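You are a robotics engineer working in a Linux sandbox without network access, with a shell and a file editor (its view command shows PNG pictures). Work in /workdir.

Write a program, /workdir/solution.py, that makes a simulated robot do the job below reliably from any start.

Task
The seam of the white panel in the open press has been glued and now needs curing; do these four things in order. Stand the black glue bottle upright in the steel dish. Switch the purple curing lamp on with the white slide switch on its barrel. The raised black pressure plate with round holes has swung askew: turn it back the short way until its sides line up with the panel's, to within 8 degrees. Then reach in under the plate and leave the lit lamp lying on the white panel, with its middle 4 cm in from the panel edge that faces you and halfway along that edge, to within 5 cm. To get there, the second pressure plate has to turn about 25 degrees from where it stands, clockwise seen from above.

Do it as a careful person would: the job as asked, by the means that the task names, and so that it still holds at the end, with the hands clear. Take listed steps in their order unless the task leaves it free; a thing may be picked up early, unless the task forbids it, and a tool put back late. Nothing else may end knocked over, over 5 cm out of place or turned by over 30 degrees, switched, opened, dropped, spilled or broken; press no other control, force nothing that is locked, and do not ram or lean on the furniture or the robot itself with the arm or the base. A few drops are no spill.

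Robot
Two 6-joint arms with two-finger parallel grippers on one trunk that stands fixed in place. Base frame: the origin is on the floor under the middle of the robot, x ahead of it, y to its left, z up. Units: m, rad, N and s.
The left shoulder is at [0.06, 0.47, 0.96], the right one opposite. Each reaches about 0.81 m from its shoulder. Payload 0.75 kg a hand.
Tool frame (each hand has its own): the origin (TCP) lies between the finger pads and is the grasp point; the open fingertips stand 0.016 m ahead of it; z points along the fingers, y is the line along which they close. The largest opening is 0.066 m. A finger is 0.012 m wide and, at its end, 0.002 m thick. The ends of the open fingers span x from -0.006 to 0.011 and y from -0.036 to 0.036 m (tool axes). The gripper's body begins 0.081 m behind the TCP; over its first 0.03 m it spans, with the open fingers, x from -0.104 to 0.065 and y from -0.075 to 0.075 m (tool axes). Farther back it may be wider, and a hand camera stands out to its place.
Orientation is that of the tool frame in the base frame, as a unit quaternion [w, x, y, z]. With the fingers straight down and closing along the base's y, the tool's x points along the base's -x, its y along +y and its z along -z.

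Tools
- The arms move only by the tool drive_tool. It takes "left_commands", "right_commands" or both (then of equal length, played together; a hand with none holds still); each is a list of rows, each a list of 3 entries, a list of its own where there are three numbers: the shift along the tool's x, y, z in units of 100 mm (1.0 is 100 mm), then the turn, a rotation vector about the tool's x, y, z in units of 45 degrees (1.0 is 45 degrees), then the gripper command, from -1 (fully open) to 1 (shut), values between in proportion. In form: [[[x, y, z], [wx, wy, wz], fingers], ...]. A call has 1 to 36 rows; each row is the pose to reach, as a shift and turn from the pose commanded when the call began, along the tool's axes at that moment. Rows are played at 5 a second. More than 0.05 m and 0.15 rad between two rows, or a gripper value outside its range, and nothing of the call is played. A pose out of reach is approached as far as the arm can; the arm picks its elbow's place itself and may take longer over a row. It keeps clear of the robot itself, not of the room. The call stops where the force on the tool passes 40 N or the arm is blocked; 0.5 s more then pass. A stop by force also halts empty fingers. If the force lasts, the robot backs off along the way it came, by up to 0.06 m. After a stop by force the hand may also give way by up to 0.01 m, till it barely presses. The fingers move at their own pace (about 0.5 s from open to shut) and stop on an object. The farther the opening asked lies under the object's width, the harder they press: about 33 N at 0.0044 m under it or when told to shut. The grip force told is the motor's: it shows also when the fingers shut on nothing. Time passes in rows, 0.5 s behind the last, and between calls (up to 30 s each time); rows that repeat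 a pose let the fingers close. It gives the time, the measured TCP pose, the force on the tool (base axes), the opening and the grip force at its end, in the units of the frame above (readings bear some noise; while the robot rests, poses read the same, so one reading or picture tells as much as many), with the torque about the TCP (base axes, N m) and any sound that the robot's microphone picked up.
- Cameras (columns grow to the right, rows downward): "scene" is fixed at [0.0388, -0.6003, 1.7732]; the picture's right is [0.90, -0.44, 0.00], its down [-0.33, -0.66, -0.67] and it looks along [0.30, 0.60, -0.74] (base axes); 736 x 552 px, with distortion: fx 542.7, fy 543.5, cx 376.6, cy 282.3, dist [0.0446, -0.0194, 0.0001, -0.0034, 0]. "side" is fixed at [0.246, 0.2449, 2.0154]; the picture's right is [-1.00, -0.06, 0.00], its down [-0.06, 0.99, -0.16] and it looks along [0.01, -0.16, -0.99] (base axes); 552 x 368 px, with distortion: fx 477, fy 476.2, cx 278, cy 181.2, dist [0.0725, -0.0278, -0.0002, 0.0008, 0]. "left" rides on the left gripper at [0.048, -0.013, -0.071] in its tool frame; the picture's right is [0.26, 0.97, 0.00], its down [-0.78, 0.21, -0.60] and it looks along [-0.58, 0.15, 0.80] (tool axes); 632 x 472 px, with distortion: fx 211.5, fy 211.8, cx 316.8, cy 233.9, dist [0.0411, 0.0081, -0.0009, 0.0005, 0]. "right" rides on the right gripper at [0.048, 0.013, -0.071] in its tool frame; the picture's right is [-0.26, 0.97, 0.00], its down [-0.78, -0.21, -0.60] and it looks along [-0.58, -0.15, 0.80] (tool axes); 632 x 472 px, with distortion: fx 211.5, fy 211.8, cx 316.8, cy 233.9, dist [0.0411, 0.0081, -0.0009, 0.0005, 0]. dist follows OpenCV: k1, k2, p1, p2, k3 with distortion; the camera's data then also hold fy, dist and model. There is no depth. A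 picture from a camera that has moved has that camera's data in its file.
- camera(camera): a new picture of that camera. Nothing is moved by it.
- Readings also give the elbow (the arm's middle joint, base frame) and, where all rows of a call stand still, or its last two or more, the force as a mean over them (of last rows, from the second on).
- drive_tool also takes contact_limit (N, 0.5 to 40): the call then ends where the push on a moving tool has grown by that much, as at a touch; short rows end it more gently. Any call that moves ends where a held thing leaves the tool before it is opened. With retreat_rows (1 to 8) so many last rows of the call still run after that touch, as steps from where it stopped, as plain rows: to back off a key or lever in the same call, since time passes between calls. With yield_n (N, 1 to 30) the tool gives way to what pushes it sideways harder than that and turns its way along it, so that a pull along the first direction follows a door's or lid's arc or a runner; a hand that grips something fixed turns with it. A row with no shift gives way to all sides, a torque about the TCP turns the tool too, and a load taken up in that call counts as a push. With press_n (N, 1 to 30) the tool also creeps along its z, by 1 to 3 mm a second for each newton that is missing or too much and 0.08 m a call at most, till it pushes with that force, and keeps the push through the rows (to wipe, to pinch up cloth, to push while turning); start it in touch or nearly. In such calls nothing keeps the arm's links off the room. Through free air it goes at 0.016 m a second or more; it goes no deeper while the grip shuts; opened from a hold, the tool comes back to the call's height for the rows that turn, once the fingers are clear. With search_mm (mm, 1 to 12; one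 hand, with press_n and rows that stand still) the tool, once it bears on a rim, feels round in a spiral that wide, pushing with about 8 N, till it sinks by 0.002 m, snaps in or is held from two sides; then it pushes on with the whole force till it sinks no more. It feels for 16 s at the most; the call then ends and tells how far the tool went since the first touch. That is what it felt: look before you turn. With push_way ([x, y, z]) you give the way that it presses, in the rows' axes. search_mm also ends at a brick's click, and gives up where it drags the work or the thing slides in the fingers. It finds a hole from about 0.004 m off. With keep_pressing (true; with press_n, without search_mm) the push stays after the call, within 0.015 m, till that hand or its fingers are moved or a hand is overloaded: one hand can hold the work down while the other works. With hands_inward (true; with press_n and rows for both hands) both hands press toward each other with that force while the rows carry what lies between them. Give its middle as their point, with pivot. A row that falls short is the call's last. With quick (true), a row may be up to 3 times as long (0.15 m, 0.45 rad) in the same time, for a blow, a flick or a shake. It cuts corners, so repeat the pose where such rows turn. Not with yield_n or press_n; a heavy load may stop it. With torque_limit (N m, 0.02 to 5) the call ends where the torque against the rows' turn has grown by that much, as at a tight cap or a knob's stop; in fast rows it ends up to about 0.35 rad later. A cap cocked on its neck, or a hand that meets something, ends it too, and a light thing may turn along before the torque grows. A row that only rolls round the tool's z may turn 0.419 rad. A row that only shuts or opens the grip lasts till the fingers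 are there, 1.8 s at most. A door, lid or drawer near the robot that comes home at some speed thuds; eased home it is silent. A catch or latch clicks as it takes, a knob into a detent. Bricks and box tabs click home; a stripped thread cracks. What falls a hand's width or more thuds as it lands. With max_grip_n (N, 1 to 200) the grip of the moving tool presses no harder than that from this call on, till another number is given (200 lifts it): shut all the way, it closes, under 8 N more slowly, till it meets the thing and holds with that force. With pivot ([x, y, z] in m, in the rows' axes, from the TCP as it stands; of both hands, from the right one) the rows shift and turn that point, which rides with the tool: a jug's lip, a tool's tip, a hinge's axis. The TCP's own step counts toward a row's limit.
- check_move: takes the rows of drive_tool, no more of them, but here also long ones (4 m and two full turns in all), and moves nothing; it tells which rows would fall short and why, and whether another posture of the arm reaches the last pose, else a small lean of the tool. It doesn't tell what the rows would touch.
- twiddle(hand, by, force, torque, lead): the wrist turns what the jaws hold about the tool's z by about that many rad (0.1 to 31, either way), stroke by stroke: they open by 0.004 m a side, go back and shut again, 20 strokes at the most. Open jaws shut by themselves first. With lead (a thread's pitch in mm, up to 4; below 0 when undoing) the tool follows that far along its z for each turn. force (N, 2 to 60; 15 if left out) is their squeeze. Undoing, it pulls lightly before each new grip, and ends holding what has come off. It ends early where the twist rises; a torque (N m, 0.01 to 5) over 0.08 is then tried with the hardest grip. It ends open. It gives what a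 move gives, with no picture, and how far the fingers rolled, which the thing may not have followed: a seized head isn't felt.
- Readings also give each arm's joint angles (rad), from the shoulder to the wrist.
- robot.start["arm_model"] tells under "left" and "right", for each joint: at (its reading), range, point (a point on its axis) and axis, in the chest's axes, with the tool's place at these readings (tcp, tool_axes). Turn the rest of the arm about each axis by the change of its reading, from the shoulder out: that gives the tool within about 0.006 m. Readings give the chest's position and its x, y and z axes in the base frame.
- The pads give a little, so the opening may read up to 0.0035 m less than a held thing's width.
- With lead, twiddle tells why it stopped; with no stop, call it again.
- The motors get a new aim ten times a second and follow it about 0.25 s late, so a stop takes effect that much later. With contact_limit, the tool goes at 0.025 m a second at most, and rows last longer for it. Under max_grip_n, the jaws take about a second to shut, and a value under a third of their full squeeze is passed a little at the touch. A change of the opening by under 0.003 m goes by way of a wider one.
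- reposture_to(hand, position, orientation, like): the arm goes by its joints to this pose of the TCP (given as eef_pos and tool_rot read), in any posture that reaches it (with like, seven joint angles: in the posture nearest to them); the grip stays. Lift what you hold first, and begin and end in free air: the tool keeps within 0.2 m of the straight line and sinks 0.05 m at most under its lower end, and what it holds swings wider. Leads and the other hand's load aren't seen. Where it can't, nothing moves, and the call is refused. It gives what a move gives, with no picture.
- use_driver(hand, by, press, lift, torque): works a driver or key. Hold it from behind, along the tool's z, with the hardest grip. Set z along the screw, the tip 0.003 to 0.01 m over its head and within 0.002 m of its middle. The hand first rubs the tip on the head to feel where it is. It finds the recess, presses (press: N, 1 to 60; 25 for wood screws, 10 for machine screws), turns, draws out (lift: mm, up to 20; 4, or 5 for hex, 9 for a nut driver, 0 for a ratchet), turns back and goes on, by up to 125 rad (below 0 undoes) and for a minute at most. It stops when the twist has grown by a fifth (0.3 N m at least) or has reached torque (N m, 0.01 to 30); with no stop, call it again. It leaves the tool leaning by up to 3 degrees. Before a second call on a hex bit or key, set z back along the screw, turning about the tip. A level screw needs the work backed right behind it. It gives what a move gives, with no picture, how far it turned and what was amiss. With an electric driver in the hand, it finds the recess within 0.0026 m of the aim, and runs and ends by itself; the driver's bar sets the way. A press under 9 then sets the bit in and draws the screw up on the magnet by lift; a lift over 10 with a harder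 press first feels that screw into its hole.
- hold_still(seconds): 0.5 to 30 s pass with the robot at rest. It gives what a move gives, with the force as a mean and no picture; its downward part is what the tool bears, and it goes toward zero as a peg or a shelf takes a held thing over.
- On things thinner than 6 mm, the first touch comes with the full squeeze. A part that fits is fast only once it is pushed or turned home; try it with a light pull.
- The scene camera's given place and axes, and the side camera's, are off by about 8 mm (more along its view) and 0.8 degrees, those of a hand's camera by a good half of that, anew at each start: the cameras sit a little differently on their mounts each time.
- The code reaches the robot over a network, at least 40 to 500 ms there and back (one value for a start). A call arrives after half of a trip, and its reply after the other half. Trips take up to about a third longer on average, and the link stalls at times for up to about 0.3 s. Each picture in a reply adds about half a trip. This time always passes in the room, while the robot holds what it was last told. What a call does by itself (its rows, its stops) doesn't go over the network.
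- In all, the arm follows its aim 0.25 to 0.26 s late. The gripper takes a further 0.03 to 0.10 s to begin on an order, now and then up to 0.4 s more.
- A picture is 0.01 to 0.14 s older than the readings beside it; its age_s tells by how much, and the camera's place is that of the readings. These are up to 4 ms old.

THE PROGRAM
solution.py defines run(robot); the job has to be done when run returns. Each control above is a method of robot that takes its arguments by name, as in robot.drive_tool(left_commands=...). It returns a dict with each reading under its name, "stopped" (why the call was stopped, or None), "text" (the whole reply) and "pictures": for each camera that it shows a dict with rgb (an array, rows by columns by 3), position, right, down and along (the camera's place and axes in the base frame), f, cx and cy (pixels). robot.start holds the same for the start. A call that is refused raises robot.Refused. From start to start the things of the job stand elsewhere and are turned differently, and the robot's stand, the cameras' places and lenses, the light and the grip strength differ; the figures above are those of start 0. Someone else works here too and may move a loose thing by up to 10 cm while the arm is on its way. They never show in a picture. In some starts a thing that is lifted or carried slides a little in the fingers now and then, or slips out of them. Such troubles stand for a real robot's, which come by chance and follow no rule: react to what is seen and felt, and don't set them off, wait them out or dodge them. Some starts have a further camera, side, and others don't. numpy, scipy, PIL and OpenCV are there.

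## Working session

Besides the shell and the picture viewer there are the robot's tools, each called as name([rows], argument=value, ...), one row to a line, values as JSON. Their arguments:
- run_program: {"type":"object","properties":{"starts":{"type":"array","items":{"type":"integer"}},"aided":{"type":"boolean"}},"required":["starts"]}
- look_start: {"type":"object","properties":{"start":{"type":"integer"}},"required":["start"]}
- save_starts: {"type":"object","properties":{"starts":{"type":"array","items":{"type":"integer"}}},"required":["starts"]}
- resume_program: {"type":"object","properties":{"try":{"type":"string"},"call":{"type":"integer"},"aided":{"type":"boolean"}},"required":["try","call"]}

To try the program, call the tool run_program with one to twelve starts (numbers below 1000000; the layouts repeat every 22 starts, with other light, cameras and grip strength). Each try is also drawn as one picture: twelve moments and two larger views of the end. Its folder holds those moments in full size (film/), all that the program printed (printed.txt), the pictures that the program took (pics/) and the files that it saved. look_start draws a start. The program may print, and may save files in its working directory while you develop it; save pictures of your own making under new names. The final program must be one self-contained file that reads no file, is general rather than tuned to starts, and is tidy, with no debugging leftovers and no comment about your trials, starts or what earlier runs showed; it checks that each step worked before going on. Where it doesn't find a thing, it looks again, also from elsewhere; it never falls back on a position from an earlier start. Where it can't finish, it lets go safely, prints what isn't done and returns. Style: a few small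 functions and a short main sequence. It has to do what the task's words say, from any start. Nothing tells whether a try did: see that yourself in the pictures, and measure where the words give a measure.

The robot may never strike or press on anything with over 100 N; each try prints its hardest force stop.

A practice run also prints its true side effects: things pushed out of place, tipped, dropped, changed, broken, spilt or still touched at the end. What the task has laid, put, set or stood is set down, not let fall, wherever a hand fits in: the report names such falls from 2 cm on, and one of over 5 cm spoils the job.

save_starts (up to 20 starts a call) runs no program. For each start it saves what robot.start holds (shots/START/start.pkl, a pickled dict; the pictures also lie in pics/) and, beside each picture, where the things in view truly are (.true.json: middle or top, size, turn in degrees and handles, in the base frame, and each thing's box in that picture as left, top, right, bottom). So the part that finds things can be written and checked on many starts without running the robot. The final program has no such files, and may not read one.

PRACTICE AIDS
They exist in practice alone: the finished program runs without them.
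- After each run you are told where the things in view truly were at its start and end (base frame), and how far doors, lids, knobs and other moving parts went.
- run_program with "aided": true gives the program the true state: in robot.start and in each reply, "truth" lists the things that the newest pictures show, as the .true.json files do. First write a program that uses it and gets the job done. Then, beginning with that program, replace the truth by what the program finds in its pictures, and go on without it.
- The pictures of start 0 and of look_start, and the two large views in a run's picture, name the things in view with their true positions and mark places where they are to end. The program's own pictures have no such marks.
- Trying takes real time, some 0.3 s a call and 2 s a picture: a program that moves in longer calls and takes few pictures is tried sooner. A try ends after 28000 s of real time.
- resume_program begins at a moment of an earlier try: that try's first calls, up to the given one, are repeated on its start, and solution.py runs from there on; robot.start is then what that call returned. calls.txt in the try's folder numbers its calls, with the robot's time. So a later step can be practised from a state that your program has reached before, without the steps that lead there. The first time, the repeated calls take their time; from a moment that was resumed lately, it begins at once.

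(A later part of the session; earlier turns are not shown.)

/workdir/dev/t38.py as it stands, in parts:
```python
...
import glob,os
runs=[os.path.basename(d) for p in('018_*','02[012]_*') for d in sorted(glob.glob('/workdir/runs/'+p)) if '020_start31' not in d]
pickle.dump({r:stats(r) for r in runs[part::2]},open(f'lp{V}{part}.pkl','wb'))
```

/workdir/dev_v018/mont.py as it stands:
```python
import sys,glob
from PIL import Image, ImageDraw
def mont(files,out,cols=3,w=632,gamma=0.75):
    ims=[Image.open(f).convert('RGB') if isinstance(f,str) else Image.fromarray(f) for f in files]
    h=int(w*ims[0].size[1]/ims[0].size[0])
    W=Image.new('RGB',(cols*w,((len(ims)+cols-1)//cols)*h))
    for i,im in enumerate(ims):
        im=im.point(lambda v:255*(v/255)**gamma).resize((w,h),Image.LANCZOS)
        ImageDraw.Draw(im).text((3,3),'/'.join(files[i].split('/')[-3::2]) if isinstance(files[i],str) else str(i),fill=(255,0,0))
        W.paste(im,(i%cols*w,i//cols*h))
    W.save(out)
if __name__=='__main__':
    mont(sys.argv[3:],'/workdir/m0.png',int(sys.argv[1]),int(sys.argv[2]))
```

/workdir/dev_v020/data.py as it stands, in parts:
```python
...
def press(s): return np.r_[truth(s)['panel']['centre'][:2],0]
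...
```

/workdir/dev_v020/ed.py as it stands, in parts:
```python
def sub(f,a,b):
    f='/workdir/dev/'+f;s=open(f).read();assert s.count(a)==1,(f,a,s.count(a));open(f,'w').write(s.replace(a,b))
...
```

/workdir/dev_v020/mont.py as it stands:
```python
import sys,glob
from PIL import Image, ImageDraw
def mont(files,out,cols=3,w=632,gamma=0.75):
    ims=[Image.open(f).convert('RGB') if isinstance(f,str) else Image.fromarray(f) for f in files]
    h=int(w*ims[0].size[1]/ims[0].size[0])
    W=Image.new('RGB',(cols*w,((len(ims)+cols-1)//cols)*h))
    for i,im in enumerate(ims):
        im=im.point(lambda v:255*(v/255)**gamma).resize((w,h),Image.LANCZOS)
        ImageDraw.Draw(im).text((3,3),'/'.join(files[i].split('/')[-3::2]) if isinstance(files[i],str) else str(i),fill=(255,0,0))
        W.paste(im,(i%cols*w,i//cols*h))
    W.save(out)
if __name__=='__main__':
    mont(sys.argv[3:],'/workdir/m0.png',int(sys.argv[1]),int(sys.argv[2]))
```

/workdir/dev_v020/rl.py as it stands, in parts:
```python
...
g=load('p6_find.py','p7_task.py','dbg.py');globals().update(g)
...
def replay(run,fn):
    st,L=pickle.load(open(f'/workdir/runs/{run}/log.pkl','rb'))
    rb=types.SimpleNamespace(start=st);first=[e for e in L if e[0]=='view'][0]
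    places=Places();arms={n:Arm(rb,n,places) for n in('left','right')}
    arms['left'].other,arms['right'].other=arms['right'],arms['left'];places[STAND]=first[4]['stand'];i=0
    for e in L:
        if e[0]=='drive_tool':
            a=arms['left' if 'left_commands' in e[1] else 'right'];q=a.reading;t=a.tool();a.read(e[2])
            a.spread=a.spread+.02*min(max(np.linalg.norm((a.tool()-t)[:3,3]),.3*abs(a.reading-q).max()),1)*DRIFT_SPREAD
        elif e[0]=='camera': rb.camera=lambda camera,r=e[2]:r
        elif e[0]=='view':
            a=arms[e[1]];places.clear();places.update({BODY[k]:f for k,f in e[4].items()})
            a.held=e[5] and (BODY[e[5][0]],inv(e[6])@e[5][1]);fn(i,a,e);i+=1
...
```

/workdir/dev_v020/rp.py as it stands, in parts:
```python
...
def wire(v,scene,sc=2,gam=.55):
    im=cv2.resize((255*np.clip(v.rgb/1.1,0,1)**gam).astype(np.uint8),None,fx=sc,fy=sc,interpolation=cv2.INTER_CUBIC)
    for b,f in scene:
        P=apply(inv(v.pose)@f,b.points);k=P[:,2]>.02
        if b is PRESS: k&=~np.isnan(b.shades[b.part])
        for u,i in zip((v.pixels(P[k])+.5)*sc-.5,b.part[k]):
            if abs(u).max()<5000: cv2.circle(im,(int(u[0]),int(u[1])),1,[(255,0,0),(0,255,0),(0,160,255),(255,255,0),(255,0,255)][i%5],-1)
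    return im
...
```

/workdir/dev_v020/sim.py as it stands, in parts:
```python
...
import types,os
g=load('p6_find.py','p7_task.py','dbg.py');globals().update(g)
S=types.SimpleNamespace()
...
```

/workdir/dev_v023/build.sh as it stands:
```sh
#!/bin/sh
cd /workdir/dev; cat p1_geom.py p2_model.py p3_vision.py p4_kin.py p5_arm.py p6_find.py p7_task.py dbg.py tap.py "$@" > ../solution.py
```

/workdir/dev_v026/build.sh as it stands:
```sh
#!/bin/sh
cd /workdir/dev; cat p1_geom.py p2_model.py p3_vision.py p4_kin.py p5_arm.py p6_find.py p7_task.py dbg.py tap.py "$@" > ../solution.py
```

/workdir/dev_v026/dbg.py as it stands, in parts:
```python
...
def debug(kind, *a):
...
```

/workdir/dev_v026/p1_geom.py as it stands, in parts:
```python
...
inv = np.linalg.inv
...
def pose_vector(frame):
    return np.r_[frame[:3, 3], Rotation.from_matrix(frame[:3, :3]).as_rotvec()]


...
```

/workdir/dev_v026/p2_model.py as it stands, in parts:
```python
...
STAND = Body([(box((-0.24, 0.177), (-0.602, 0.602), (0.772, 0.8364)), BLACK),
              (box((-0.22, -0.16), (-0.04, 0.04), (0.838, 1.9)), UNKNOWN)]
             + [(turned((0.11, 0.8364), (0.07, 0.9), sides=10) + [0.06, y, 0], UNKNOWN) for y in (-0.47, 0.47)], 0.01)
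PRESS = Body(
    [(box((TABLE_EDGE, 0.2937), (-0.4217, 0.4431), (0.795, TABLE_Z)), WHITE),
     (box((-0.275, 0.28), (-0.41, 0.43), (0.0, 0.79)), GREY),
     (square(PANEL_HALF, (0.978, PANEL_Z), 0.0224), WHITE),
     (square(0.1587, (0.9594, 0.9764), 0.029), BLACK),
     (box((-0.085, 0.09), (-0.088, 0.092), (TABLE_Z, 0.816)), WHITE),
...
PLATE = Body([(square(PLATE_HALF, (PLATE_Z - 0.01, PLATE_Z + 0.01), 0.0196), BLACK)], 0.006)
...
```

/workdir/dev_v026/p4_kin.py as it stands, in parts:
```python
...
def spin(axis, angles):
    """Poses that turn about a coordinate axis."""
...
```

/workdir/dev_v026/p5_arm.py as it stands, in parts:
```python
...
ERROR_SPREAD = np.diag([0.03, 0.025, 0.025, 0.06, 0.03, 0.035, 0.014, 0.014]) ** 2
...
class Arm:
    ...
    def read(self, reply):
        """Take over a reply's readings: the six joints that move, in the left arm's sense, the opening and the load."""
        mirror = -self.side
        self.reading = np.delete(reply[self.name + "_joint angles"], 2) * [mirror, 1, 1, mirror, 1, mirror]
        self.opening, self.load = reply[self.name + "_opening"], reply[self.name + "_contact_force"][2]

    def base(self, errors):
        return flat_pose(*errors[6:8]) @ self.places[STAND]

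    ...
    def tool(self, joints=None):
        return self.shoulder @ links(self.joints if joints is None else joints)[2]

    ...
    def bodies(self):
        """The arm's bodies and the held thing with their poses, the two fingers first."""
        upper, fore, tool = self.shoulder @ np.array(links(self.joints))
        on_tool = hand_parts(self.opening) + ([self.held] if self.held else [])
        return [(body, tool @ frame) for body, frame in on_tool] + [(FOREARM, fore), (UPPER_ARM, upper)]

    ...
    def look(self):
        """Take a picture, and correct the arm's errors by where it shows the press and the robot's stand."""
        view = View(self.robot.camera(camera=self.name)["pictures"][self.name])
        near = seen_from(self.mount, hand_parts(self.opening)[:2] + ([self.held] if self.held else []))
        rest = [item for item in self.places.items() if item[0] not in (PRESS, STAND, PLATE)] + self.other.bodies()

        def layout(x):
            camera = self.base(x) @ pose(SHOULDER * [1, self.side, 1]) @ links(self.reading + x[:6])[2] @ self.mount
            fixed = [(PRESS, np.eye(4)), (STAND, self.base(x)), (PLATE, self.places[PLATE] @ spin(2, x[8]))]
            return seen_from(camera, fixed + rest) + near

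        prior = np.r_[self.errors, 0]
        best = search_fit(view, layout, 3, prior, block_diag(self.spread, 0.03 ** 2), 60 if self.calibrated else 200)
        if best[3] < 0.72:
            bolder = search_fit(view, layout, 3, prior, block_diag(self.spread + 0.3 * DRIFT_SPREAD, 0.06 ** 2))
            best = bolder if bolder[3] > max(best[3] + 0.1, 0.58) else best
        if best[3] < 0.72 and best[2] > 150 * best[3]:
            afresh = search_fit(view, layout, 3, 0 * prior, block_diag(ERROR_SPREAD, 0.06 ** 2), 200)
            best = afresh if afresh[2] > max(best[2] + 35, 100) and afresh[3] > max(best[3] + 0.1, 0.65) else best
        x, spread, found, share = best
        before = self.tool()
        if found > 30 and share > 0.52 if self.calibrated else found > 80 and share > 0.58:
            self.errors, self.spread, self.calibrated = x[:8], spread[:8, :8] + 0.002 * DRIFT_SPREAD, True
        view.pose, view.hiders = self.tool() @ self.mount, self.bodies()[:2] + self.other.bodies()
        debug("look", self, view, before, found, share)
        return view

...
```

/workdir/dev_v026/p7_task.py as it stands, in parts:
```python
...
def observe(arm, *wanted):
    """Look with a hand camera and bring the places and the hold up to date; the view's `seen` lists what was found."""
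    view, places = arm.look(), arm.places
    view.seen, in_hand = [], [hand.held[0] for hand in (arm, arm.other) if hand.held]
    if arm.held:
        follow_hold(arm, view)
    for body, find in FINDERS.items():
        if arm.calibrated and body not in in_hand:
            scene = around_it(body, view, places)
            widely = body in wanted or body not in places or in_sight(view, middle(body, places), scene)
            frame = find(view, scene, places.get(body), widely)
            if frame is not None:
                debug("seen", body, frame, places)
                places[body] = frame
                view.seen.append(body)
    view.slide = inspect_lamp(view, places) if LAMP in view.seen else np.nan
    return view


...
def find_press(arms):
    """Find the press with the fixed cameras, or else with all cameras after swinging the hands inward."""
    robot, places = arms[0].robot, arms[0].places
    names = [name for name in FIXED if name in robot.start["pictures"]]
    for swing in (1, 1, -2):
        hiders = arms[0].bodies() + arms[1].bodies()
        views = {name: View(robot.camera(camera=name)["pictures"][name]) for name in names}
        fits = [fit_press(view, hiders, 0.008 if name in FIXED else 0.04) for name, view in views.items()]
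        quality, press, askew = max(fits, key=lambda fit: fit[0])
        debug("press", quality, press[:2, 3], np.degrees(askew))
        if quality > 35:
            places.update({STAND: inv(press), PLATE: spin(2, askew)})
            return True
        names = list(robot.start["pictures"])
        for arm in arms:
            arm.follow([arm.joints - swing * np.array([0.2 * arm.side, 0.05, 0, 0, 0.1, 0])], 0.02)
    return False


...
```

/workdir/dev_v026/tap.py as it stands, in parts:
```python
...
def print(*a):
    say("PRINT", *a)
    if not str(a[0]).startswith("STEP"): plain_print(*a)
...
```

View /workdir/m2.png

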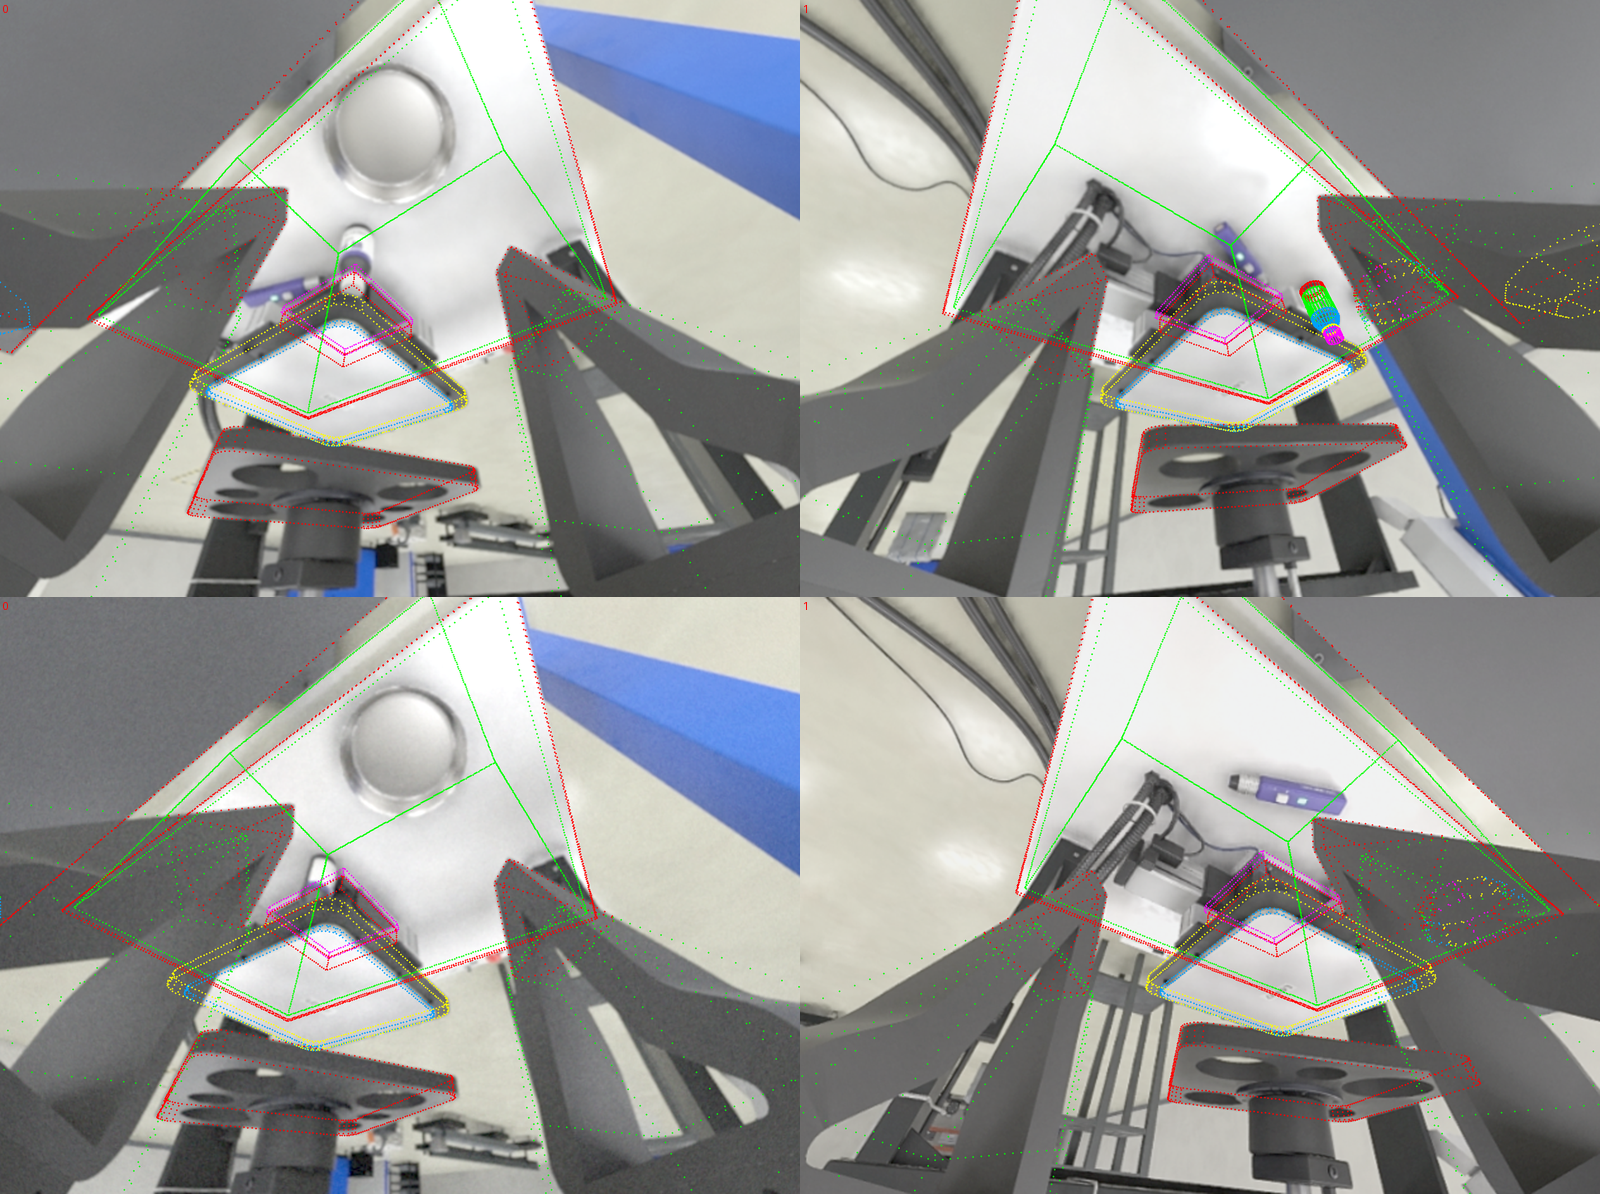

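```bash
cd /workdir/dev && cat > e7.py <<'E'
from ed import *
sub('p7_task.py','''        quality, press, askew = max(fits, key=lambda fit: fit[0])
        debug("press", quality, press[:2, 3], np.degrees(askew))
        if quality > 35:
            places.update({STAND: inv(press), PLATE: spin(2, askew)})
            return True
''','''        (quality, press, askew), *others = sorted(fits, key=lambda fit: -fit[0])
        debug("press", quality, press[:2, 3], np.degrees(askew))
        if quality > 35:
            places.update({STAND: inv(press), PLATE: spin(2, askew)})
            if others:
                doubt = np.r_[np.ones(6), [0.002, 0.006] + abs(others[0][1] - press)[:2, 3]]
                arms[0].spread = arms[1].spread = np.minimum(ERROR_SPREAD, np.diag(doubt) ** 2)
            return True
''')
sub('p7_task.py','''    """Find the press with the fixed cameras, or else with all cameras after swinging the hands inward."""
''','''    """Find the press with the fixed cameras, or else with all cameras after swinging the hands inward.

    The better two cameras agree on its place, the less the hands' cameras may shift it later.
    """
''')
sub('p7_task.py','''        if arm.calibrated and body not in in_hand:
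''','''        if view.trusted and body not in in_hand:
''')
sub('p5_arm.py','''        """Take a picture, and correct the arm's errors by where it shows the press and the robot's stand."""
''','''        """Take a picture, and correct the arm's errors by where it shows the press and the robot's stand.

        The view is not `trusted` if most of a long outline that it should show is not there.
        """
''')
sub('p5_arm.py','''        view.pose, view.hiders = self.tool() @ self.mount, self.bodies()[:2] + self.other.bodies()
''','''        view.pose, view.hiders = self.tool() @ self.mount, self.bodies()[:2] + self.other.bodies()
        view.trusted = self.calibrated and (share > 0.46 or found < 75 * share + 1)
''')
E
python e7.py; grep -n "calibrated" p*.py; cat sim3.py sim.py
```

```text
p5_arm.py:74:        self.errors, self.spread, self.calibrated = np.zeros(8), ERROR_SPREAD, False
p5_arm.py:78:        self.mount = self.calibrated_mount(View(robot.start["pictures"][name]))
p5_arm.py:109:    def calibrated_mount(self, view):
p5_arm.py:133:        best = search_fit(view, layout, 3, prior, block_diag(self.spread, 0.03 ** 2), 60 if self.calibrated else 200)
p5_arm.py:142:        if found > 30 and share > 0.52 if self.calibrated else found > 80 and share > 0.58:
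p5_arm.py:143:            self.errors, self.spread, self.calibrated = x[:8], spread[:8, :8] + 0.002 * DRIFT_SPREAD, True
p5_arm.py:145:        view.trusted = self.calibrated and (share > 0.46 or found < 75 * share + 1)
p7_task.py:535:    if arm.calibrated and arm.clearance(arm.joints[None])[0] < 0.015:
p7_task.py:571:        if not arm.calibrated:
p7_task.py:576:        if not arm.calibrated:
p7_task.py:578:    if not all(arm.calibrated for arm in arms):
p7_task.py:616:            if arm.calibrated:
from sim import *
pf=Arm.follow;C=[]
def follow(s,path,pace):
    if s.held and len(path)>10:
        F=s.tool(np.array(path))@s.held[1];C.append((s.held[0] is LAMP,F))
    elif not s.held and C and C[-1] is not None: C.append(None)
    pf(s,path,pace)
Arm.follow=follow
import io,contextlib
for n in map(int,sys.argv[1:]):
    del C[:]
    with contextlib.redirect_stdout(io.StringIO()) as o: one(n)
    out=[];cur=[]
    for c in C+[None]:
        if c is None:
            if cur:
                F=np.vstack([f for _,f in cur]);P=F[:,:3,3]
                out.append(f"{'t' if cur[0][0] else 'B'}{np.degrees(np.arccos(F[:,2,2].min().clip(-1,1))):.0f} z{P[:,2].max():.2f}")
            cur=[]
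        else: cur.append(c)
    print(' '.join(o.getvalue().split()).rstrip('| '),'   ',', '.join(out),flush=True)
# offline planning test with perfect perception
from mock import *
import types,os
g=load('p6_find.py','p7_task.py','dbg.py');globals().update(g)
S=types.SimpleNamespace()
def observe(arm,*w):
    arm.calibrated=True
    for b,f in S.true.items():
        if b not in arm.places and b not in S.taken: arm.places[b]=f;arm.places.roll=int(os.environ.get('ROLL',0))
    if LAMP in arm.places: arm.places[LAMP]=levelled(arm.places[LAMP],.8 if arm.places[LAMP][2,3]<.9 else PANEL_Z)
    return types.SimpleNamespace(seen=list(FINDERS),pose=arm.tool()@arm.mount,slide=float(S.on))
def grip(s,o):
    if o==s.fingers: return
    s.fingers=o;s.drive([s.command]*4)
    if o==0:
        for b,w in((BOTTLE,.045),(LAMP,.024)):
            if b in s.places and b.distance(apply(inv(s.places[b]),s.tool()[:3,3]),.03)[0]<.002: s.opening=s.fingers=w;S.taken.add(b)
def press_down(s,t,e,l):
    s.glide(t);S.on=S.on or e>10;return s.command
def cm(s,v): return inv(s.tool())@s.places[STAND]@v.pose
g.update(observe=observe,fit_press=lambda *a:(100,inv(S.true[STAND]),np.radians(25)),FRICTION=np.full(6,1e-5))
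Arm.grip=grip;Arm.press_down=press_down;Arm.calibrated_mount=cm
def one(n,jitter=None,verbose=False):
    rb=Mock(g,n%22);S.true=true_places(rb.start['truth']);S.taken=set();S.on=False;del LOG[:]
    if jitter: jitter(S.true)
    g['print']=lambda *a:say('PRINT',*a);t=time.time()
    try: g['run'](rb)
    except Exception as e: say('PRINT crash',repr(e))
    L=[e[1] for e in LOG if e[0]=='say']
    if verbose: print('\n'.join(l for l in L if not l.startswith(('settle','push'))))
    print(n,f'{time.time()-t:.0f}s rows {rb.rows}',' '.join({'plan':lambda w:w[1][0]+w[2],'route':lambda w:'' if w[1]=='0.029' else '('+w[1][2:]+')','PRINT':lambda w:'|' if w[1]=='STEP' else ' '.join(w[1:])}[l.split()[0]](l.split()) for l in L if l.startswith(('plan','PRINT','route'))).replace('  ',' ')[:200],flush=True)
if __name__=='__main__':
    for n in map(int,sys.argv[1:]): one(n,verbose=len(sys.argv)==2)
```

```bash
cd /workdir/dev && export OMP_NUM_THREADS=1 OPENBLAS_NUM_THREADS=1 && cat > t50.py <<'E'
from rl import *
import glob
np.set_printoptions(linewidth=200,suppress=True,precision=1)
runs=['020_start31','020_start35','020_start46','021_start29','021_start42','022_start49','023_start62','023_start64','025_start73']+[d[14:] for d in sorted(glob.glob('/workdir/runs/026*'))]
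for run in runs[int(sys.argv[1])::2]:
    R=[];out=[];A={}
    def fn(i,a,e):
        if a.name not in A:
            A[a.name]=a
            if '73' not in run: a.spread=np.minimum(a.spread,np.diag(np.r_[np.ones(6),.003,.008])**2)
        got=[];g['debug']=lambda k,*x:got.append(x) if k=='look' else 0
        v=a.look();_,_,before,found,share=got[-1];d=np.linalg.norm(pose_vector(inv(before)@a.tool())[:3])*1e3
        R.append(share)
        if not v.trusted or d>8 and i>1: out.append(f"{i}{a.name[0]}:{found:.0f}/{share:.2f}/{d:.0f}{'' if v.trusted else 'X'}")
    replay(run,fn)
    print(run,len(R),np.percentile(R,[10,50]).round(2).tolist(),[(a.errors[6:]*1000).round(1).tolist() for a in A.values()],*out,flush=True)
E
(python t50.py 0 > s1.txt 2>&1 &); timeout 570 python t50.py 1 > s2.txt 2>&1; sleep 8; sort s1.txt s2.txt; pgrep -f t50.py
```

```text
020_start31 118 [0.67, 0.8] [[-0.4, -0.9], [-0.4, -1.0]]
020_start35 77 [0.58, 0.79] [[0.4, 4.5], [0.2, -5.5]] 11r:28/0.34/0X 21r:33/0.42/0X 39l:129/0.45/0X 49r:59/0.86/8 54r:124/0.80/10 57r:174/0.72/11 59r:302/0.83/10
020_start46 36 [0.65, 0.81] [[-0.3, 1.1], [-0.4, 1.2]] 9r:141/0.77/11 26r:101/0.84/11 30r:83/0.89/9
021_start29 35 [0.71, 0.83] [[-1.0, 2.0], [-0.3, 4.0]]
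021_start42 34 [0.65, 0.82] [[-0.2, 4.8], [-1.8, 5.0]]
022_start49 41 [0.71, 0.8] [[1.8, 5.6], [-0.5, -2.3]] 3l:209/0.82/8 16l:153/0.79/11 30l:125/0.87/26 31l:332/0.80/8
023_start62 30 [0.66, 0.82] [[0.4, -0.8], [-1.0, 5.2]] 9l:13/0.16/0X 15l:74/0.63/8 16r:218/0.90/9
023_start64 33 [0.7, 0.8] [[-1.4, -0.1], [-1.4, 2.8]]
025_start73 52 [0.64, 0.85] [[-14.7, 7.6], [-14.2, 7.3]] 3l:78/0.59/12
026_start78 38 [0.66, 0.81] [[0.8, 1.1], [-0.6, 1.4]] 3l:84/0.62/9 19l:141/0.79/11
026_start79 38 [0.67, 0.78] [[0.2, -1.9], [1.3, -7.2]] 4l:181/0.78/8 9r:89/0.66/10 17r:149/0.88/10 18r:135/0.78/8 19r:274/0.68/8
026_start80 38 [0.72, 0.84] [[-1.5, -8.2], [-0.6, -9.9]] 19l:144/0.85/14
026_start81 33 [0.66, 0.8] [[-0.2, -12.8], [-0.8, -11.9]] 8r:115/0.80/14
026_start82 58 [0.59, 0.78] [[2.8, -8.9], [2.0, -8.8]] 9r:77/0.59/9
026_start83 37 [0.67, 0.8] [[-0.4, -1.5], [-0.6, -0.0]] 8r:130/0.78/9
026_start84 31 [0.65, 0.85] [[0.5, 0.1], [-1.0, 6.5]]
026_start85 25 [0.64, 0.79] [[1.6, -1.5], [0.5, -3.9]] 3l:159/0.68/10
026_start86 33 [0.66, 0.81] [[-0.8, 1.9], [-1.2, 2.4]] 10l:176/0.81/8
026_start93 35 [0.75, 0.83] [[1.4, 5.1], [-0.4, -0.7]] 19l:62/0.81/20
11722
```

```bash
cd /workdir/dev && export OMP_NUM_THREADS=1 OPENBLAS_NUM_THREADS=1 && sleep 20; cat s1.txt s2.txt | grep -E '87|95'; cat > t51.py <<'E'
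from rl import *
import rp
from mont import mont
class Stop(Exception): pass
ims=[]
for spec in sys.argv[2:]:
    run,I=spec.split(':');I=[int(k) for k in I.split(',')];A={}
    def fn(i,a,e):
        if a.name not in A:
            A[a.name]=a;a.spread=np.minimum(a.spread,np.diag(np.r_[np.ones(6),.003,.008])**2)
        got=[];g['debug']=lambda k,*x:got.append(x) if k=='look' else 0
        v=a.look();_,_,before,found,share=got[-1]
        print(run,i,a.name,round(found),round(share,2),np.degrees(a.joints).round(),(a.errors*1000).round(),flush=True)
        if i in I:
            rp.PRESS=PRESS;ims.append(rp.wire(v,[(b,a.base(a.errors) if b is STAND else f) for b,f in a.places.items()]+v.hiders[:2]))
        if i>=max(I): raise Stop
    try: replay(run,fn)
    except Stop: pass
mont(ims,sys.argv[1],2,800,1)
E
(python t51.py /workdir/m1.png 020_start35:11,21 023_start62:9 > s1.txt 2>&1 &); python t51.py /workdir/m2.png 022_start49:30 026_start93:19 > s2.txt 2>&1; sleep 10; grep -h ' right' s1.txt | grep start35; grep -h ' left' s1.txt | grep start62;  grep -h ' left' s2.txt
```

```text
026_start87 36 [0.61, 0.78] [[0.4, 3.8], [-0.2, -1.6]]
026_start95 36 [0.71, 0.81] [[-0.3, 3.0], [-0.1, 4.5]]
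022_start49 41 [0.71, 0.8] [[1.8, 5.6], [-0.5, -2.3]] 3l:209/0.82/8 16l:153/0.79/11 30l:125/0.87/26 31l:332/0.80/8
020_start35 1 right 338 0.86 [ 27. -24.  96.   3. 102.   0.] [-31.  27. -20.  56.  27.  -3.  -0.  -5.]
020_start35 9 right 70 0.64 [ 69.  24.  80. -10.  38.  15.] [-20.  21. -21.  52.  23.   6.   0.  -6.]
020_start35 11 right 28 0.34 [ 79.  33.  64. -30.  55.  51.] [-20.  21. -21.  52.  23.   6.   0.  -6.]
020_start35 13 right 76 0.72 [ 70.  24.  79. -11.  39.  16.] [-20.  21. -23.  54.  21.   6.   0.  -6.]
020_start35 16 right 26 0.34 [ 80.  33.  64. -30.  55.  51.] [-20.  21. -23.  54.  21.   6.   0.  -6.]
020_start35 18 right 73 0.71 [ 70.  24.  79. -12.  39.  17.] [-20.  21. -24.  54.  21.   7.   0.  -6.]
020_start35 21 right 33 0.42 [ 80.  33.  64. -31.  56.  52.] [-20.  21. -24.  54.  21.   7.   0.  -6.]
023_start62 0 left 227 0.7 [-47. -25.  98.   3. 101.  -0.] [ 4. 10.  3. 46. 17. -1.  0. -1.]
023_start62 2 left 110 0.67 [-74.  30.  95.  37. 100.  36.] [ 2. -0.  9. 64. 26. -8.  1. -6.]
023_start62 3 left 129 0.84 [-95.  31.  79.  48.  97.  59.] [-4.  4.  4. 53. 27. -9.  1. -4.]
023_start62 4 left 141 0.75 [-88.  25. 112.  91.  74. -92.] [-18.  11.  10.  55.  26. -32.   1.  -4.]
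023_start62 5 left 74 0.73 [ -74.   28.  124.  117.   62. -156.] [-19.  13.  -3.  54.  34. -26.   1.  -3.]
023_start62 6 left 65 0.97 [ -68.   34.  116.  122.   57. -154.] [-18.  10.  -1.  57.  33. -25.   1.  -4.]
023_start62 7 left 44 0.98 [ -82.   17.  130.  105.   66. -153.] [ -8.  13.   1.  52.  32. -22.   1.  -4.]
023_start62 8 left 39 0.68 [ -81.   10.  138.   95.   69. -155.] [-13.  12. -16.  26.  13. -68.   1.  -4.]
023_start62 9 left 13 0.16 [ -77.    4.  149.   90.   72. -153.] [-13.  12. -16.  26.  13. -68.   1.  -4.]
022_start49 0 left 243 0.67 [-44. -25.  98.  -0. 100.   1.] [ 14.  11.  -2. -15.  -0.  34.   1.   6.]
022_start49 2 left 195 0.81 [-57. -29. 122.  -2.  63.   4.] [ 10.  22. -14. -17.   3.  34.   0.   9.]
022_start49 3 left 209 0.82 [-44. -19. 146. -73.  30.  93.] [ -2.  27. -26. -21.  19.  27.   1.   7.]
022_start49 4 left 147 0.75 [ -46.   -7.  149. -119.   21.  137.] [ -5.  24. -26. -15.  23.  26.   1.   7.]
022_start49 5 left 93 0.8 [ -50.    6.  142. -135.   22.  150.] [ -5.  21. -27. -13.  26.  25.   1.   7.]
022_start49 6 left 158 0.88 [-20.  -8. 146. -97.  29. 120.] [ -4.  18. -21. -13.  26.  27.   1.   5.]
022_start49 7 left 81 0.85 [  0. -12. 145. -83.  26. 106.] [ -3.  19. -19. -13.  26.  28.   1.   5.]
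022_start49 8 left 96 0.91 [  7.  -8. 142. -77.  39. 113.] [ -6.  20. -19. -15.  26.  29.   1.   5.]
022_start49 11 left 102 0.93 [  6.  -8. 142. -77.  39. 113.] [ -7.  20. -19. -18.  25.  30.   1.   5.]
022_start49 12 left 63 0.8 [  1.  -6. 139. -82.  25. 105.] [ -4.  20. -21. -20.  22.  30.   1.   4.]
022_start49 15 left 42 0.81 [   1.    4.  143. -112.   30.  140.] [ -6.  19. -22. -19.  26.  27.   1.   4.]
022_start49 16 left 153 0.79 [ 29. -18. 151. -73.  52. -60.] [-28.  25.   1. -29.  -1.  25.   1.   4.]
022_start49 30 left 125 0.87 [ -84.   26.   75.   80.   99. -103.] [ 4.  1.  8.  9.  5. 17.  0.  8.]
026_start93 0 left 270 0.75 [-43. -24.  97.  -1. 101.   2.] [ 15.  19. -10. -20.  14.  37.   1.   5.]
026_start93 2 left 203 0.89 [-56. -28. 122.  -2.  62.   5.] [  9.  29. -23. -21.  16.  37.   1.   8.]
026_start93 3 left 201 0.83 [-44. -18. 146. -74.  29.  94.] [ -6.  37. -34. -13.  28.  28.   1.   9.]
026_start93 4 left 166 0.83 [ -47.   -6.  149. -120.   20.  137.] [ -9.  38. -36.  -7.  27.  26.   1.  10.]
026_start93 5 left 107 0.81 [ -51.    7.  141. -139.   22.  152.] [ -9.  34. -39. -12.  33.  17.   1.  10.]
026_start93 6 left 170 0.88 [-21.  -7. 145. -95.  29. 119.] [ -4.  27. -30.  14.  30.  10.   1.   8.]
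026_start93 7 left 79 0.82 [ -1. -14. 144. -75.  25.  97.] [ -7.  27. -27.   7.  32.  14.   1.   7.]
026_start93 10 left 62 0.95 [   0.   -3.  148. -105.   26.  131.] [ -5.  25. -25.   7.  31.  19.   1.   7.]
026_start93 11 left 141 0.81 [ 14. -25. 142. -47.  47.  83.] [-23.  31. -20.  -9.  16.  22.   1.   6.]
026_start93 19 left 62 0.81 [-83.  32.  60.  69. 108. 128.] [  6.  10. -28.   2.  18.  34.   1.   6.]
```

View /workdir/m1.png

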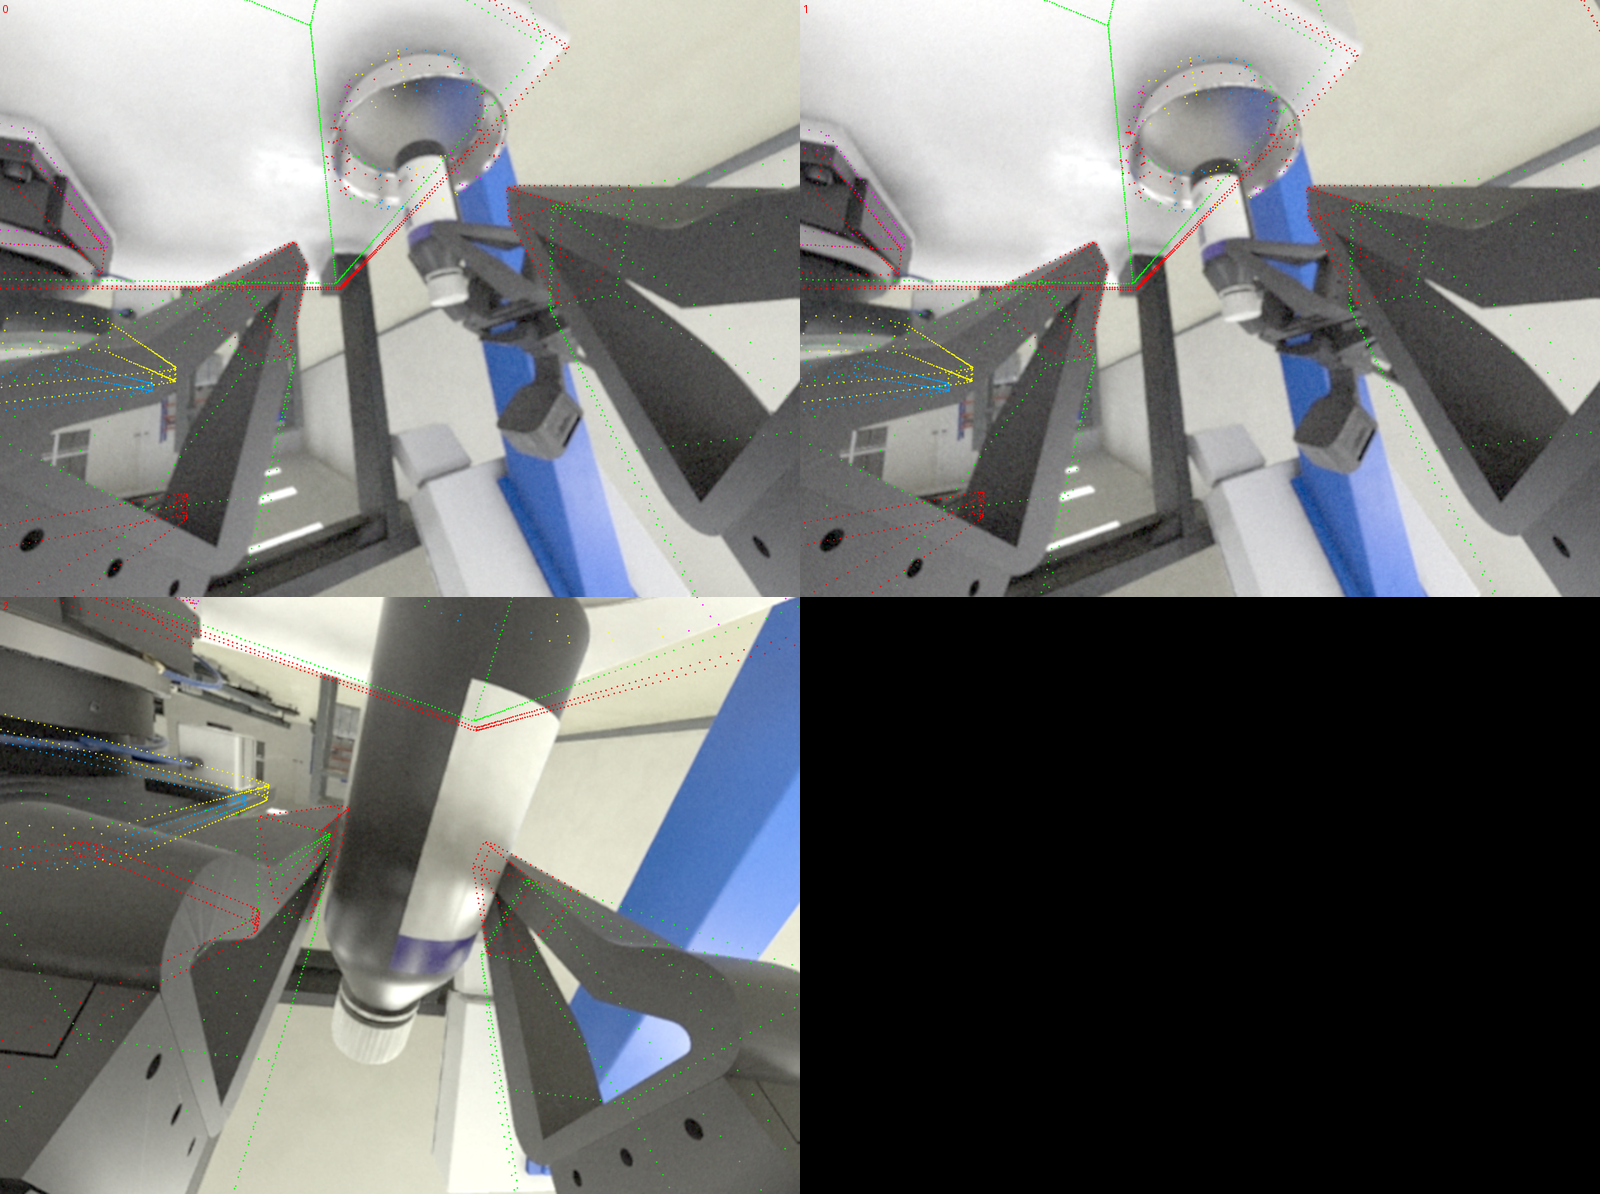

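```bash
cd /workdir/dev && export OMP_NUM_THREADS=1 OPENBLAS_NUM_THREADS=1 && cat > t52.py <<'E'
from rl import *
import glob
np.set_printoptions(linewidth=200,suppress=True,precision=1)
runs=[d[14:] for d in sorted(glob.glob('/workdir/runs/02[2-6]*')) if glob.glob(d+'/log.pkl')]
sf=g['search_fit'];calls=[]
def tap(*a):
    r=sf(*a);calls.append(r);return r
g['search_fit']=tap
for run in runs[int(sys.argv[1])::2]:
    out=[];A={};pend={}
    def fn(i,a,e):
        if a.name not in A:
            A[a.name]=a
            if '73' not in run: a.spread=np.minimum(a.spread,np.diag(np.r_[np.ones(6),.003,.008])**2)
        g['debug']=lambda k,*x:0
        del calls[:];old=a.errors.copy();v=a.look()
        k=[j for j,c in enumerate(calls) if np.array_equal(c[0][:8],a.errors)]
        if a.name in pend and k and calls[k[0]][2]>60:
            o,n,s=pend.pop(a.name);f=lambda x:np.linalg.norm(pose_vector(inv(a.tool())@a.tool(a.reading+x[:6]))*[1,1,1,.15,.15,.15])*1e3
            out.append(f'{s} next {i}: old {f(o):.0f} new {f(n):.0f}')
        if k and k[0]>0:
            f=np.linalg.norm(pose_vector(inv(a.tool())@a.tool(a.reading+old[:6]))*[1,1,1,.15,.15,.15])*1e3
            pend[a.name]=(old,a.errors.copy(),f'\n   {i}{a.name[0]} k{k[0]} {calls[0][2]:.0f}/{calls[0][3]:.2f} -> {calls[k[0]][2]:.0f}/{calls[k[0]][3]:.2f} moved {f:.0f}')
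        if not v.trusted: out.append(f'\n   {i} X {calls[0][2]:.0f}/{calls[0][3]:.2f}')
    replay(run,fn)
    if out or pend: print(run,*out,*[p[2] for p in pend.values()],flush=True)
print('done')
E
(python t52.py 0 > s1.txt 2>&1 &); python t52.py 1 > s2.txt 2>&1; while pgrep -f t52.py >/dev/null; do sleep 5; done; cat s1.txt s2.txt
```

```text
022_start40 
   4l k1 104/0.55 -> 140/0.77 moved 6 next 5: old 6 new 7 
   11l k1 52/0.45 -> 80/0.70 moved 6 next 16: old 5 new 5 
   14r k1 26/0.52 -> 39/0.79 moved 5 next 19: old 3 new 5 
   21r k1 60/0.59 -> 80/0.82 moved 7 next 22: old 7 new 1
022_start43 
   7l k1 50/0.59 -> 77/0.90 moved 7 next 11: old 3 new 5 
   11l k1 55/0.52 -> 98/0.94 moved 4 next 16: old 6 new 3 
   14r k1 24/0.49 -> 32/0.65 moved 4 next 19: old 1 new 3 
   32r k1 70/0.72 -> 77/0.84 moved 2 next 33: old 4 new 2
022_start45 
   2l k1 57/0.51 -> 89/0.73 moved 6 next 3: old 13 new 12 
   4l k1 29/0.45 -> 38/0.59 moved 5 next 6: old 4 new 2 
   17r k1 32/0.72 -> 39/0.88 moved 3 next 18: old 2 new 1
022_start48 
   19r k1 51/0.67 -> 62/0.81 moved 6 next 20: old 6 new 1 
   26r k1 68/0.68 -> 103/0.99 moved 4 next 28: old 4 new 1 
   32r k1 85/0.56 -> 124/0.85 moved 10 next 33: old 6 new 5
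022_start50 
   30r k1 96/0.66 -> 116/0.81 moved 4 next 31: old 2 new 3 
   36r k1 36/0.62 -> 46/0.80 moved 3 next 37: old 4 new 3
022_start52 
   9l k1 25/0.64 -> 35/0.89 moved 2 next 10: old 3 new 4 
   13r k1 72/0.59 -> 93/0.76 moved 4 next 14: old 5 new 1 
   31r k1 113/0.57 -> 175/0.86 moved 6 next 32: old 6 new 3
023_start54 
   20r k1 35/0.65 -> 42/0.78 moved 2 next 25: old 4 new 2
023_start56 
   25r k1 30/0.67 -> 41/0.92 moved 5 next 27: old 5 new 5 
   27r k1 107/0.72 -> 122/0.83 moved 5 next 29: old 4 new 6 
   30r k1 28/0.62 -> 40/0.95 moved 5 next 31: old 5 new 4 
   32r k1 75/0.71 -> 85/0.81 moved 3 next 33: old 4 new 1
023_start58 
   6l k1 51/0.56 -> 69/0.75 moved 2 next 7: old 3 new 1 
   10l k1 32/0.42 -> 48/0.64 moved 6 next 16: old 6 new 12 
   16l k1 86/0.61 -> 114/0.83 moved 12 next 17: old 9 new 2 
   29r k1 22/0.60 -> 36/0.99 moved 3 next 30: old 4 new 4 
   31r k1 47/0.47 -> 74/0.92 moved 9 next 32: old 9 new 1
023_start60 
   18r k1 132/0.64 -> 168/0.79 moved 4 next 25: old 4 new 5 
   26r k1 52/0.66 -> 63/0.81 moved 5 next 27: old 6 new 5 
   27r k1 70/0.59 -> 94/0.82 moved 5 next 28: old 6 new 1 
   17l k1 78/0.59 -> 89/0.70 moved 2 next 29: old 3 new 4
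023_start62 
   4l k1 107/0.57 -> 141/0.75 moved 8 next 5: old 8 new 5 
   9 X 13/0.16 
   12r k1 66/0.50 -> 96/0.68 moved 7 next 13: old 7 new 4 
   10l k1 14/0.24 -> 39/0.69 moved 10 next 15: old 17 new 10 
   18r k1 26/0.61 -> 33/0.78 moved 5 next 22: old 2 new 5
023_start64 
   4l k2 211/0.67 -> 249/0.79 moved 4 next 5: old 6 new 3 
   6l k1 60/0.68 -> 85/0.94 moved 4 next 7: old 4 new 2
025_start66 
   3l k1 61/0.56 -> 90/0.82 moved 12 next 4: old 11 new 2 
   12l k1 106/0.52 -> 140/0.66 moved 4 next 17: old 8 new 17 
   17l k1 50/0.28 -> 137/0.91 moved 17 next 18: old 8 new 5 
   28r k1 45/0.58 -> 69/0.92 moved 5 next 29: old 7 new 2
025_start73 
   2l k1 97/0.37 -> 160/0.60 moved 6 next 3: old 12 new 11 
   5l k2 160/0.67 -> 203/0.82 moved 9 next 6: old 11 new 5 
   12l k1 190/0.60 -> 226/0.73 moved 5
026_start79 
   4l k2 140/0.64 -> 181/0.78 moved 9 next 5: old 11 new 5 
   17r k1 113/0.61 -> 149/0.88 moved 11 next 18: old 5 new 9 
   23r k1 50/0.68 -> 65/0.82 moved 6 next 25: old 6 new 6 
   32r k1 19/0.47 -> 36/0.92 moved 3 next 33: old 3 new 3
026_start81 
   23r k1 31/0.69 -> 41/0.91 moved 3 next 25: old 9 new 4 
   28r k1 28/0.65 -> 36/0.83 moved 3 next 29: old 5 new 4
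026_start83 
   6l k1 60/0.62 -> 79/0.83 moved 2 next 10: old 1 new 2 
   8r k1 112/0.68 -> 130/0.78 moved 10 next 11: old 6 new 4 
   12r k1 100/0.68 -> 119/0.79 moved 5 next 22: old 5 new 2
026_start85 
   3l k1 110/0.47 -> 159/0.68 moved 14 next 4: old 14 new 2 
   6l k1 42/0.56 -> 59/0.73 moved 6 next 10: old 3 new 7 
   10l k1 57/0.60 -> 65/0.71 moved 8
026_start87 
   7l k1 38/0.42 -> 79/0.88 moved 8 next 11: old 4 new 5 
   11l k1 56/0.48 -> 110/0.95 moved 4 next 16: old 5 new 4 
   32r k1 64/0.69 -> 73/0.85 moved 5 next 33: old 4 new 1
026_start95 
   11l k1 204/0.63 -> 252/0.77 moved 6
done
022_start41 
   6l k1 51/0.55 -> 66/0.74 moved 4
022_start44 
   10l k1 146/0.69 -> 167/0.79 moved 4 next 15: old 7 new 17 
   15l k1 89/0.50 -> 145/0.89 moved 17 next 16: old 7 new 5
022_start47 
   10l k1 31/0.33 -> 68/0.73 moved 8 next 11: old 9 new 2 
   13l k1 40/0.65 -> 48/0.84 moved 5 next 15: old 6 new 6 
   15l k1 109/0.68 -> 121/0.87 moved 6 next 16: old 6 new 10 
   19r k1 105/0.58 -> 158/0.90 moved 7 next 23: old 2 new 12 
   28r k1 61/0.68 -> 83/0.92 moved 6 next 30: old 7 new 2
022_start49 
   26r k1 110/0.60 -> 155/0.83 moved 7 next 27: old 6 new 4 
   16l k1 101/0.52 -> 153/0.79 moved 11 next 30: old 9 new 26 
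   30l k2 44/0.25 -> 125/0.87 moved 26 next 31: old 18 new 6 
   39r k1 52/0.62 -> 61/0.80 moved 4
022_start53 
   17r k1 39/0.62 -> 51/0.84 moved 7 next 19: old 4 new 6
023_start57 
   3l k1 172/0.58 -> 215/0.69 moved 14 next 4: old 15 new 8 
   4l k1 152/0.62 -> 177/0.75 moved 8 next 5: old 12 new 3 
   9r k1 75/0.60 -> 93/0.73 moved 10 next 12: old 5 new 3 
   13r k1 93/0.70 -> 122/0.87 moved 8 next 14: old 8 new 6 
   14r k1 38/0.56 -> 62/0.90 moved 6 next 16: old 6 new 8 
   17r k1 111/0.65 -> 152/0.89 moved 10 next 18: old 5 new 8 
   20r k1 186/0.69 -> 223/0.83 moved 9 next 21: old 4 new 6 
   25r k1 42/0.43 -> 73/0.73 moved 6 next 26: old 9 new 10 
   30r k1 22/0.47 -> 45/0.97 moved 7 next 32: old 5 new 7 
   35r k1 20/0.52 -> 34/0.85 moved 3 next 36: old 6 new 9 
   36r k1 79/0.62 -> 97/0.84 moved 9 next 37: old 6 new 4
023_start59 
   30r k1 109/0.58 -> 147/0.77 moved 4 next 31: old 4 new 1
023_start61 
   10l k1 72/0.72 -> 88/0.85 moved 2 next 18: old 2 new 6 
   23r k1 48/0.55 -> 54/0.69 moved 6 next 26: old 3 new 2 
   35r k1 113/0.72 -> 133/0.86 moved 5 next 36: old 5 new 1
023_start63 
   7l k1 41/0.63 -> 54/0.82 moved 4 next 10: old 4 new 1 
   20r k1 27/0.56 -> 33/0.67 moved 2 next 21: old 4 new 3
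023_start65 
   7l k1 49/0.62 -> 67/0.84 moved 5 next 13: old 5 new 2
025_start71 
   14r k1 33/0.57 -> 42/0.76 moved 5 next 18: old 4 new 2 
   21r k1 130/0.65 -> 170/0.85 moved 3 next 22: old 3 new 4 
   11l k1 122/0.66 -> 150/0.81 moved 4 next 42: old 4 new 16
026_start78 
   6l k1 164/0.65 -> 195/0.78 moved 3 next 7: old 3 new 3 
   14l k1 141/0.69 -> 166/0.82 moved 4 next 19: old 3 new 12 
   29r k1 96/0.71 -> 113/0.84 moved 4 next 30: old 3 new 7
026_start80 
   4l k1 74/0.62 -> 101/0.83 moved 5 next 7: old 2 new 4 
   11l k1 34/0.41 -> 58/0.71 moved 6 next 19: old 5 new 14 
   19l k1 86/0.50 -> 144/0.85 moved 14 next 20: old 18 new 6 
   26r k1 61/0.70 -> 74/0.86 moved 6 next 27: old 4 new 2
026_start82 
   5l k1 64/0.67 -> 73/0.77 moved 4 next 8: old 2 new 2 
   10l k1 30/0.48 -> 55/0.88 moved 4 next 17: old 5 new 7 
   17l k1 61/0.66 -> 77/0.84 moved 7 next 19: old 6 new 1 
   30l k1 70/0.57 -> 101/0.78 moved 4 next 33: old 3 new 4 
   45r k1 42/0.70 -> 57/0.92 moved 7 next 50: old 2 new 6
026_start84 
   4l k1 111/0.58 -> 139/0.75 moved 7 next 5: old 7 new 6 
   9l k1 44/0.64 -> 59/0.85 moved 4 next 15: old 5 new 5
026_start86 
   5l k1 11/0.19 -> 46/0.61 moved 4 next 6: old 5 new 2 
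   22r k1 37/0.56 -> 53/0.79 moved 6 next 23: old 6 new 2 
   24r k1 94/0.66 -> 118/0.78 moved 4 next 25: old 7 new 6
026_start93 
   5l k1 79/0.60 -> 107/0.81 moved 5 next 6: old 3 new 6 
   14r k1 32/0.53 -> 42/0.77 moved 4 next 15: old 3 new 8 
   11l k1 117/0.66 -> 141/0.81 moved 5 next 19: old 9 new 21 
   19l k1 50/0.42 -> 62/0.81 moved 21 next 20: old 21 new 8 
   29r k1 65/0.63 -> 99/0.95 moved 5 next 31: old 2 new 4
done
```

```bash
cd /workdir/dev && export OMP_NUM_THREADS=1 OPENBLAS_NUM_THREADS=1 && python - <<'E'
from ed import *
sub('p5_arm.py','(share > 0.46 or found < 75 * share + 1)','(share > 0.46 or found <= 75 * share)')
E
python sim.py 0 16 && ./build.sh && python -c "import ast;ast.parse(open('/workdir/solution.py').read())"
```

```text
0 13s rows 830 | | l33   | r20  | l30  | (02) r21  (02)  r16   | | | | |
16 12s rows 901 | | l16   (02) | l-1000 r-3  r30 | l30  | r9   | | | | |
```

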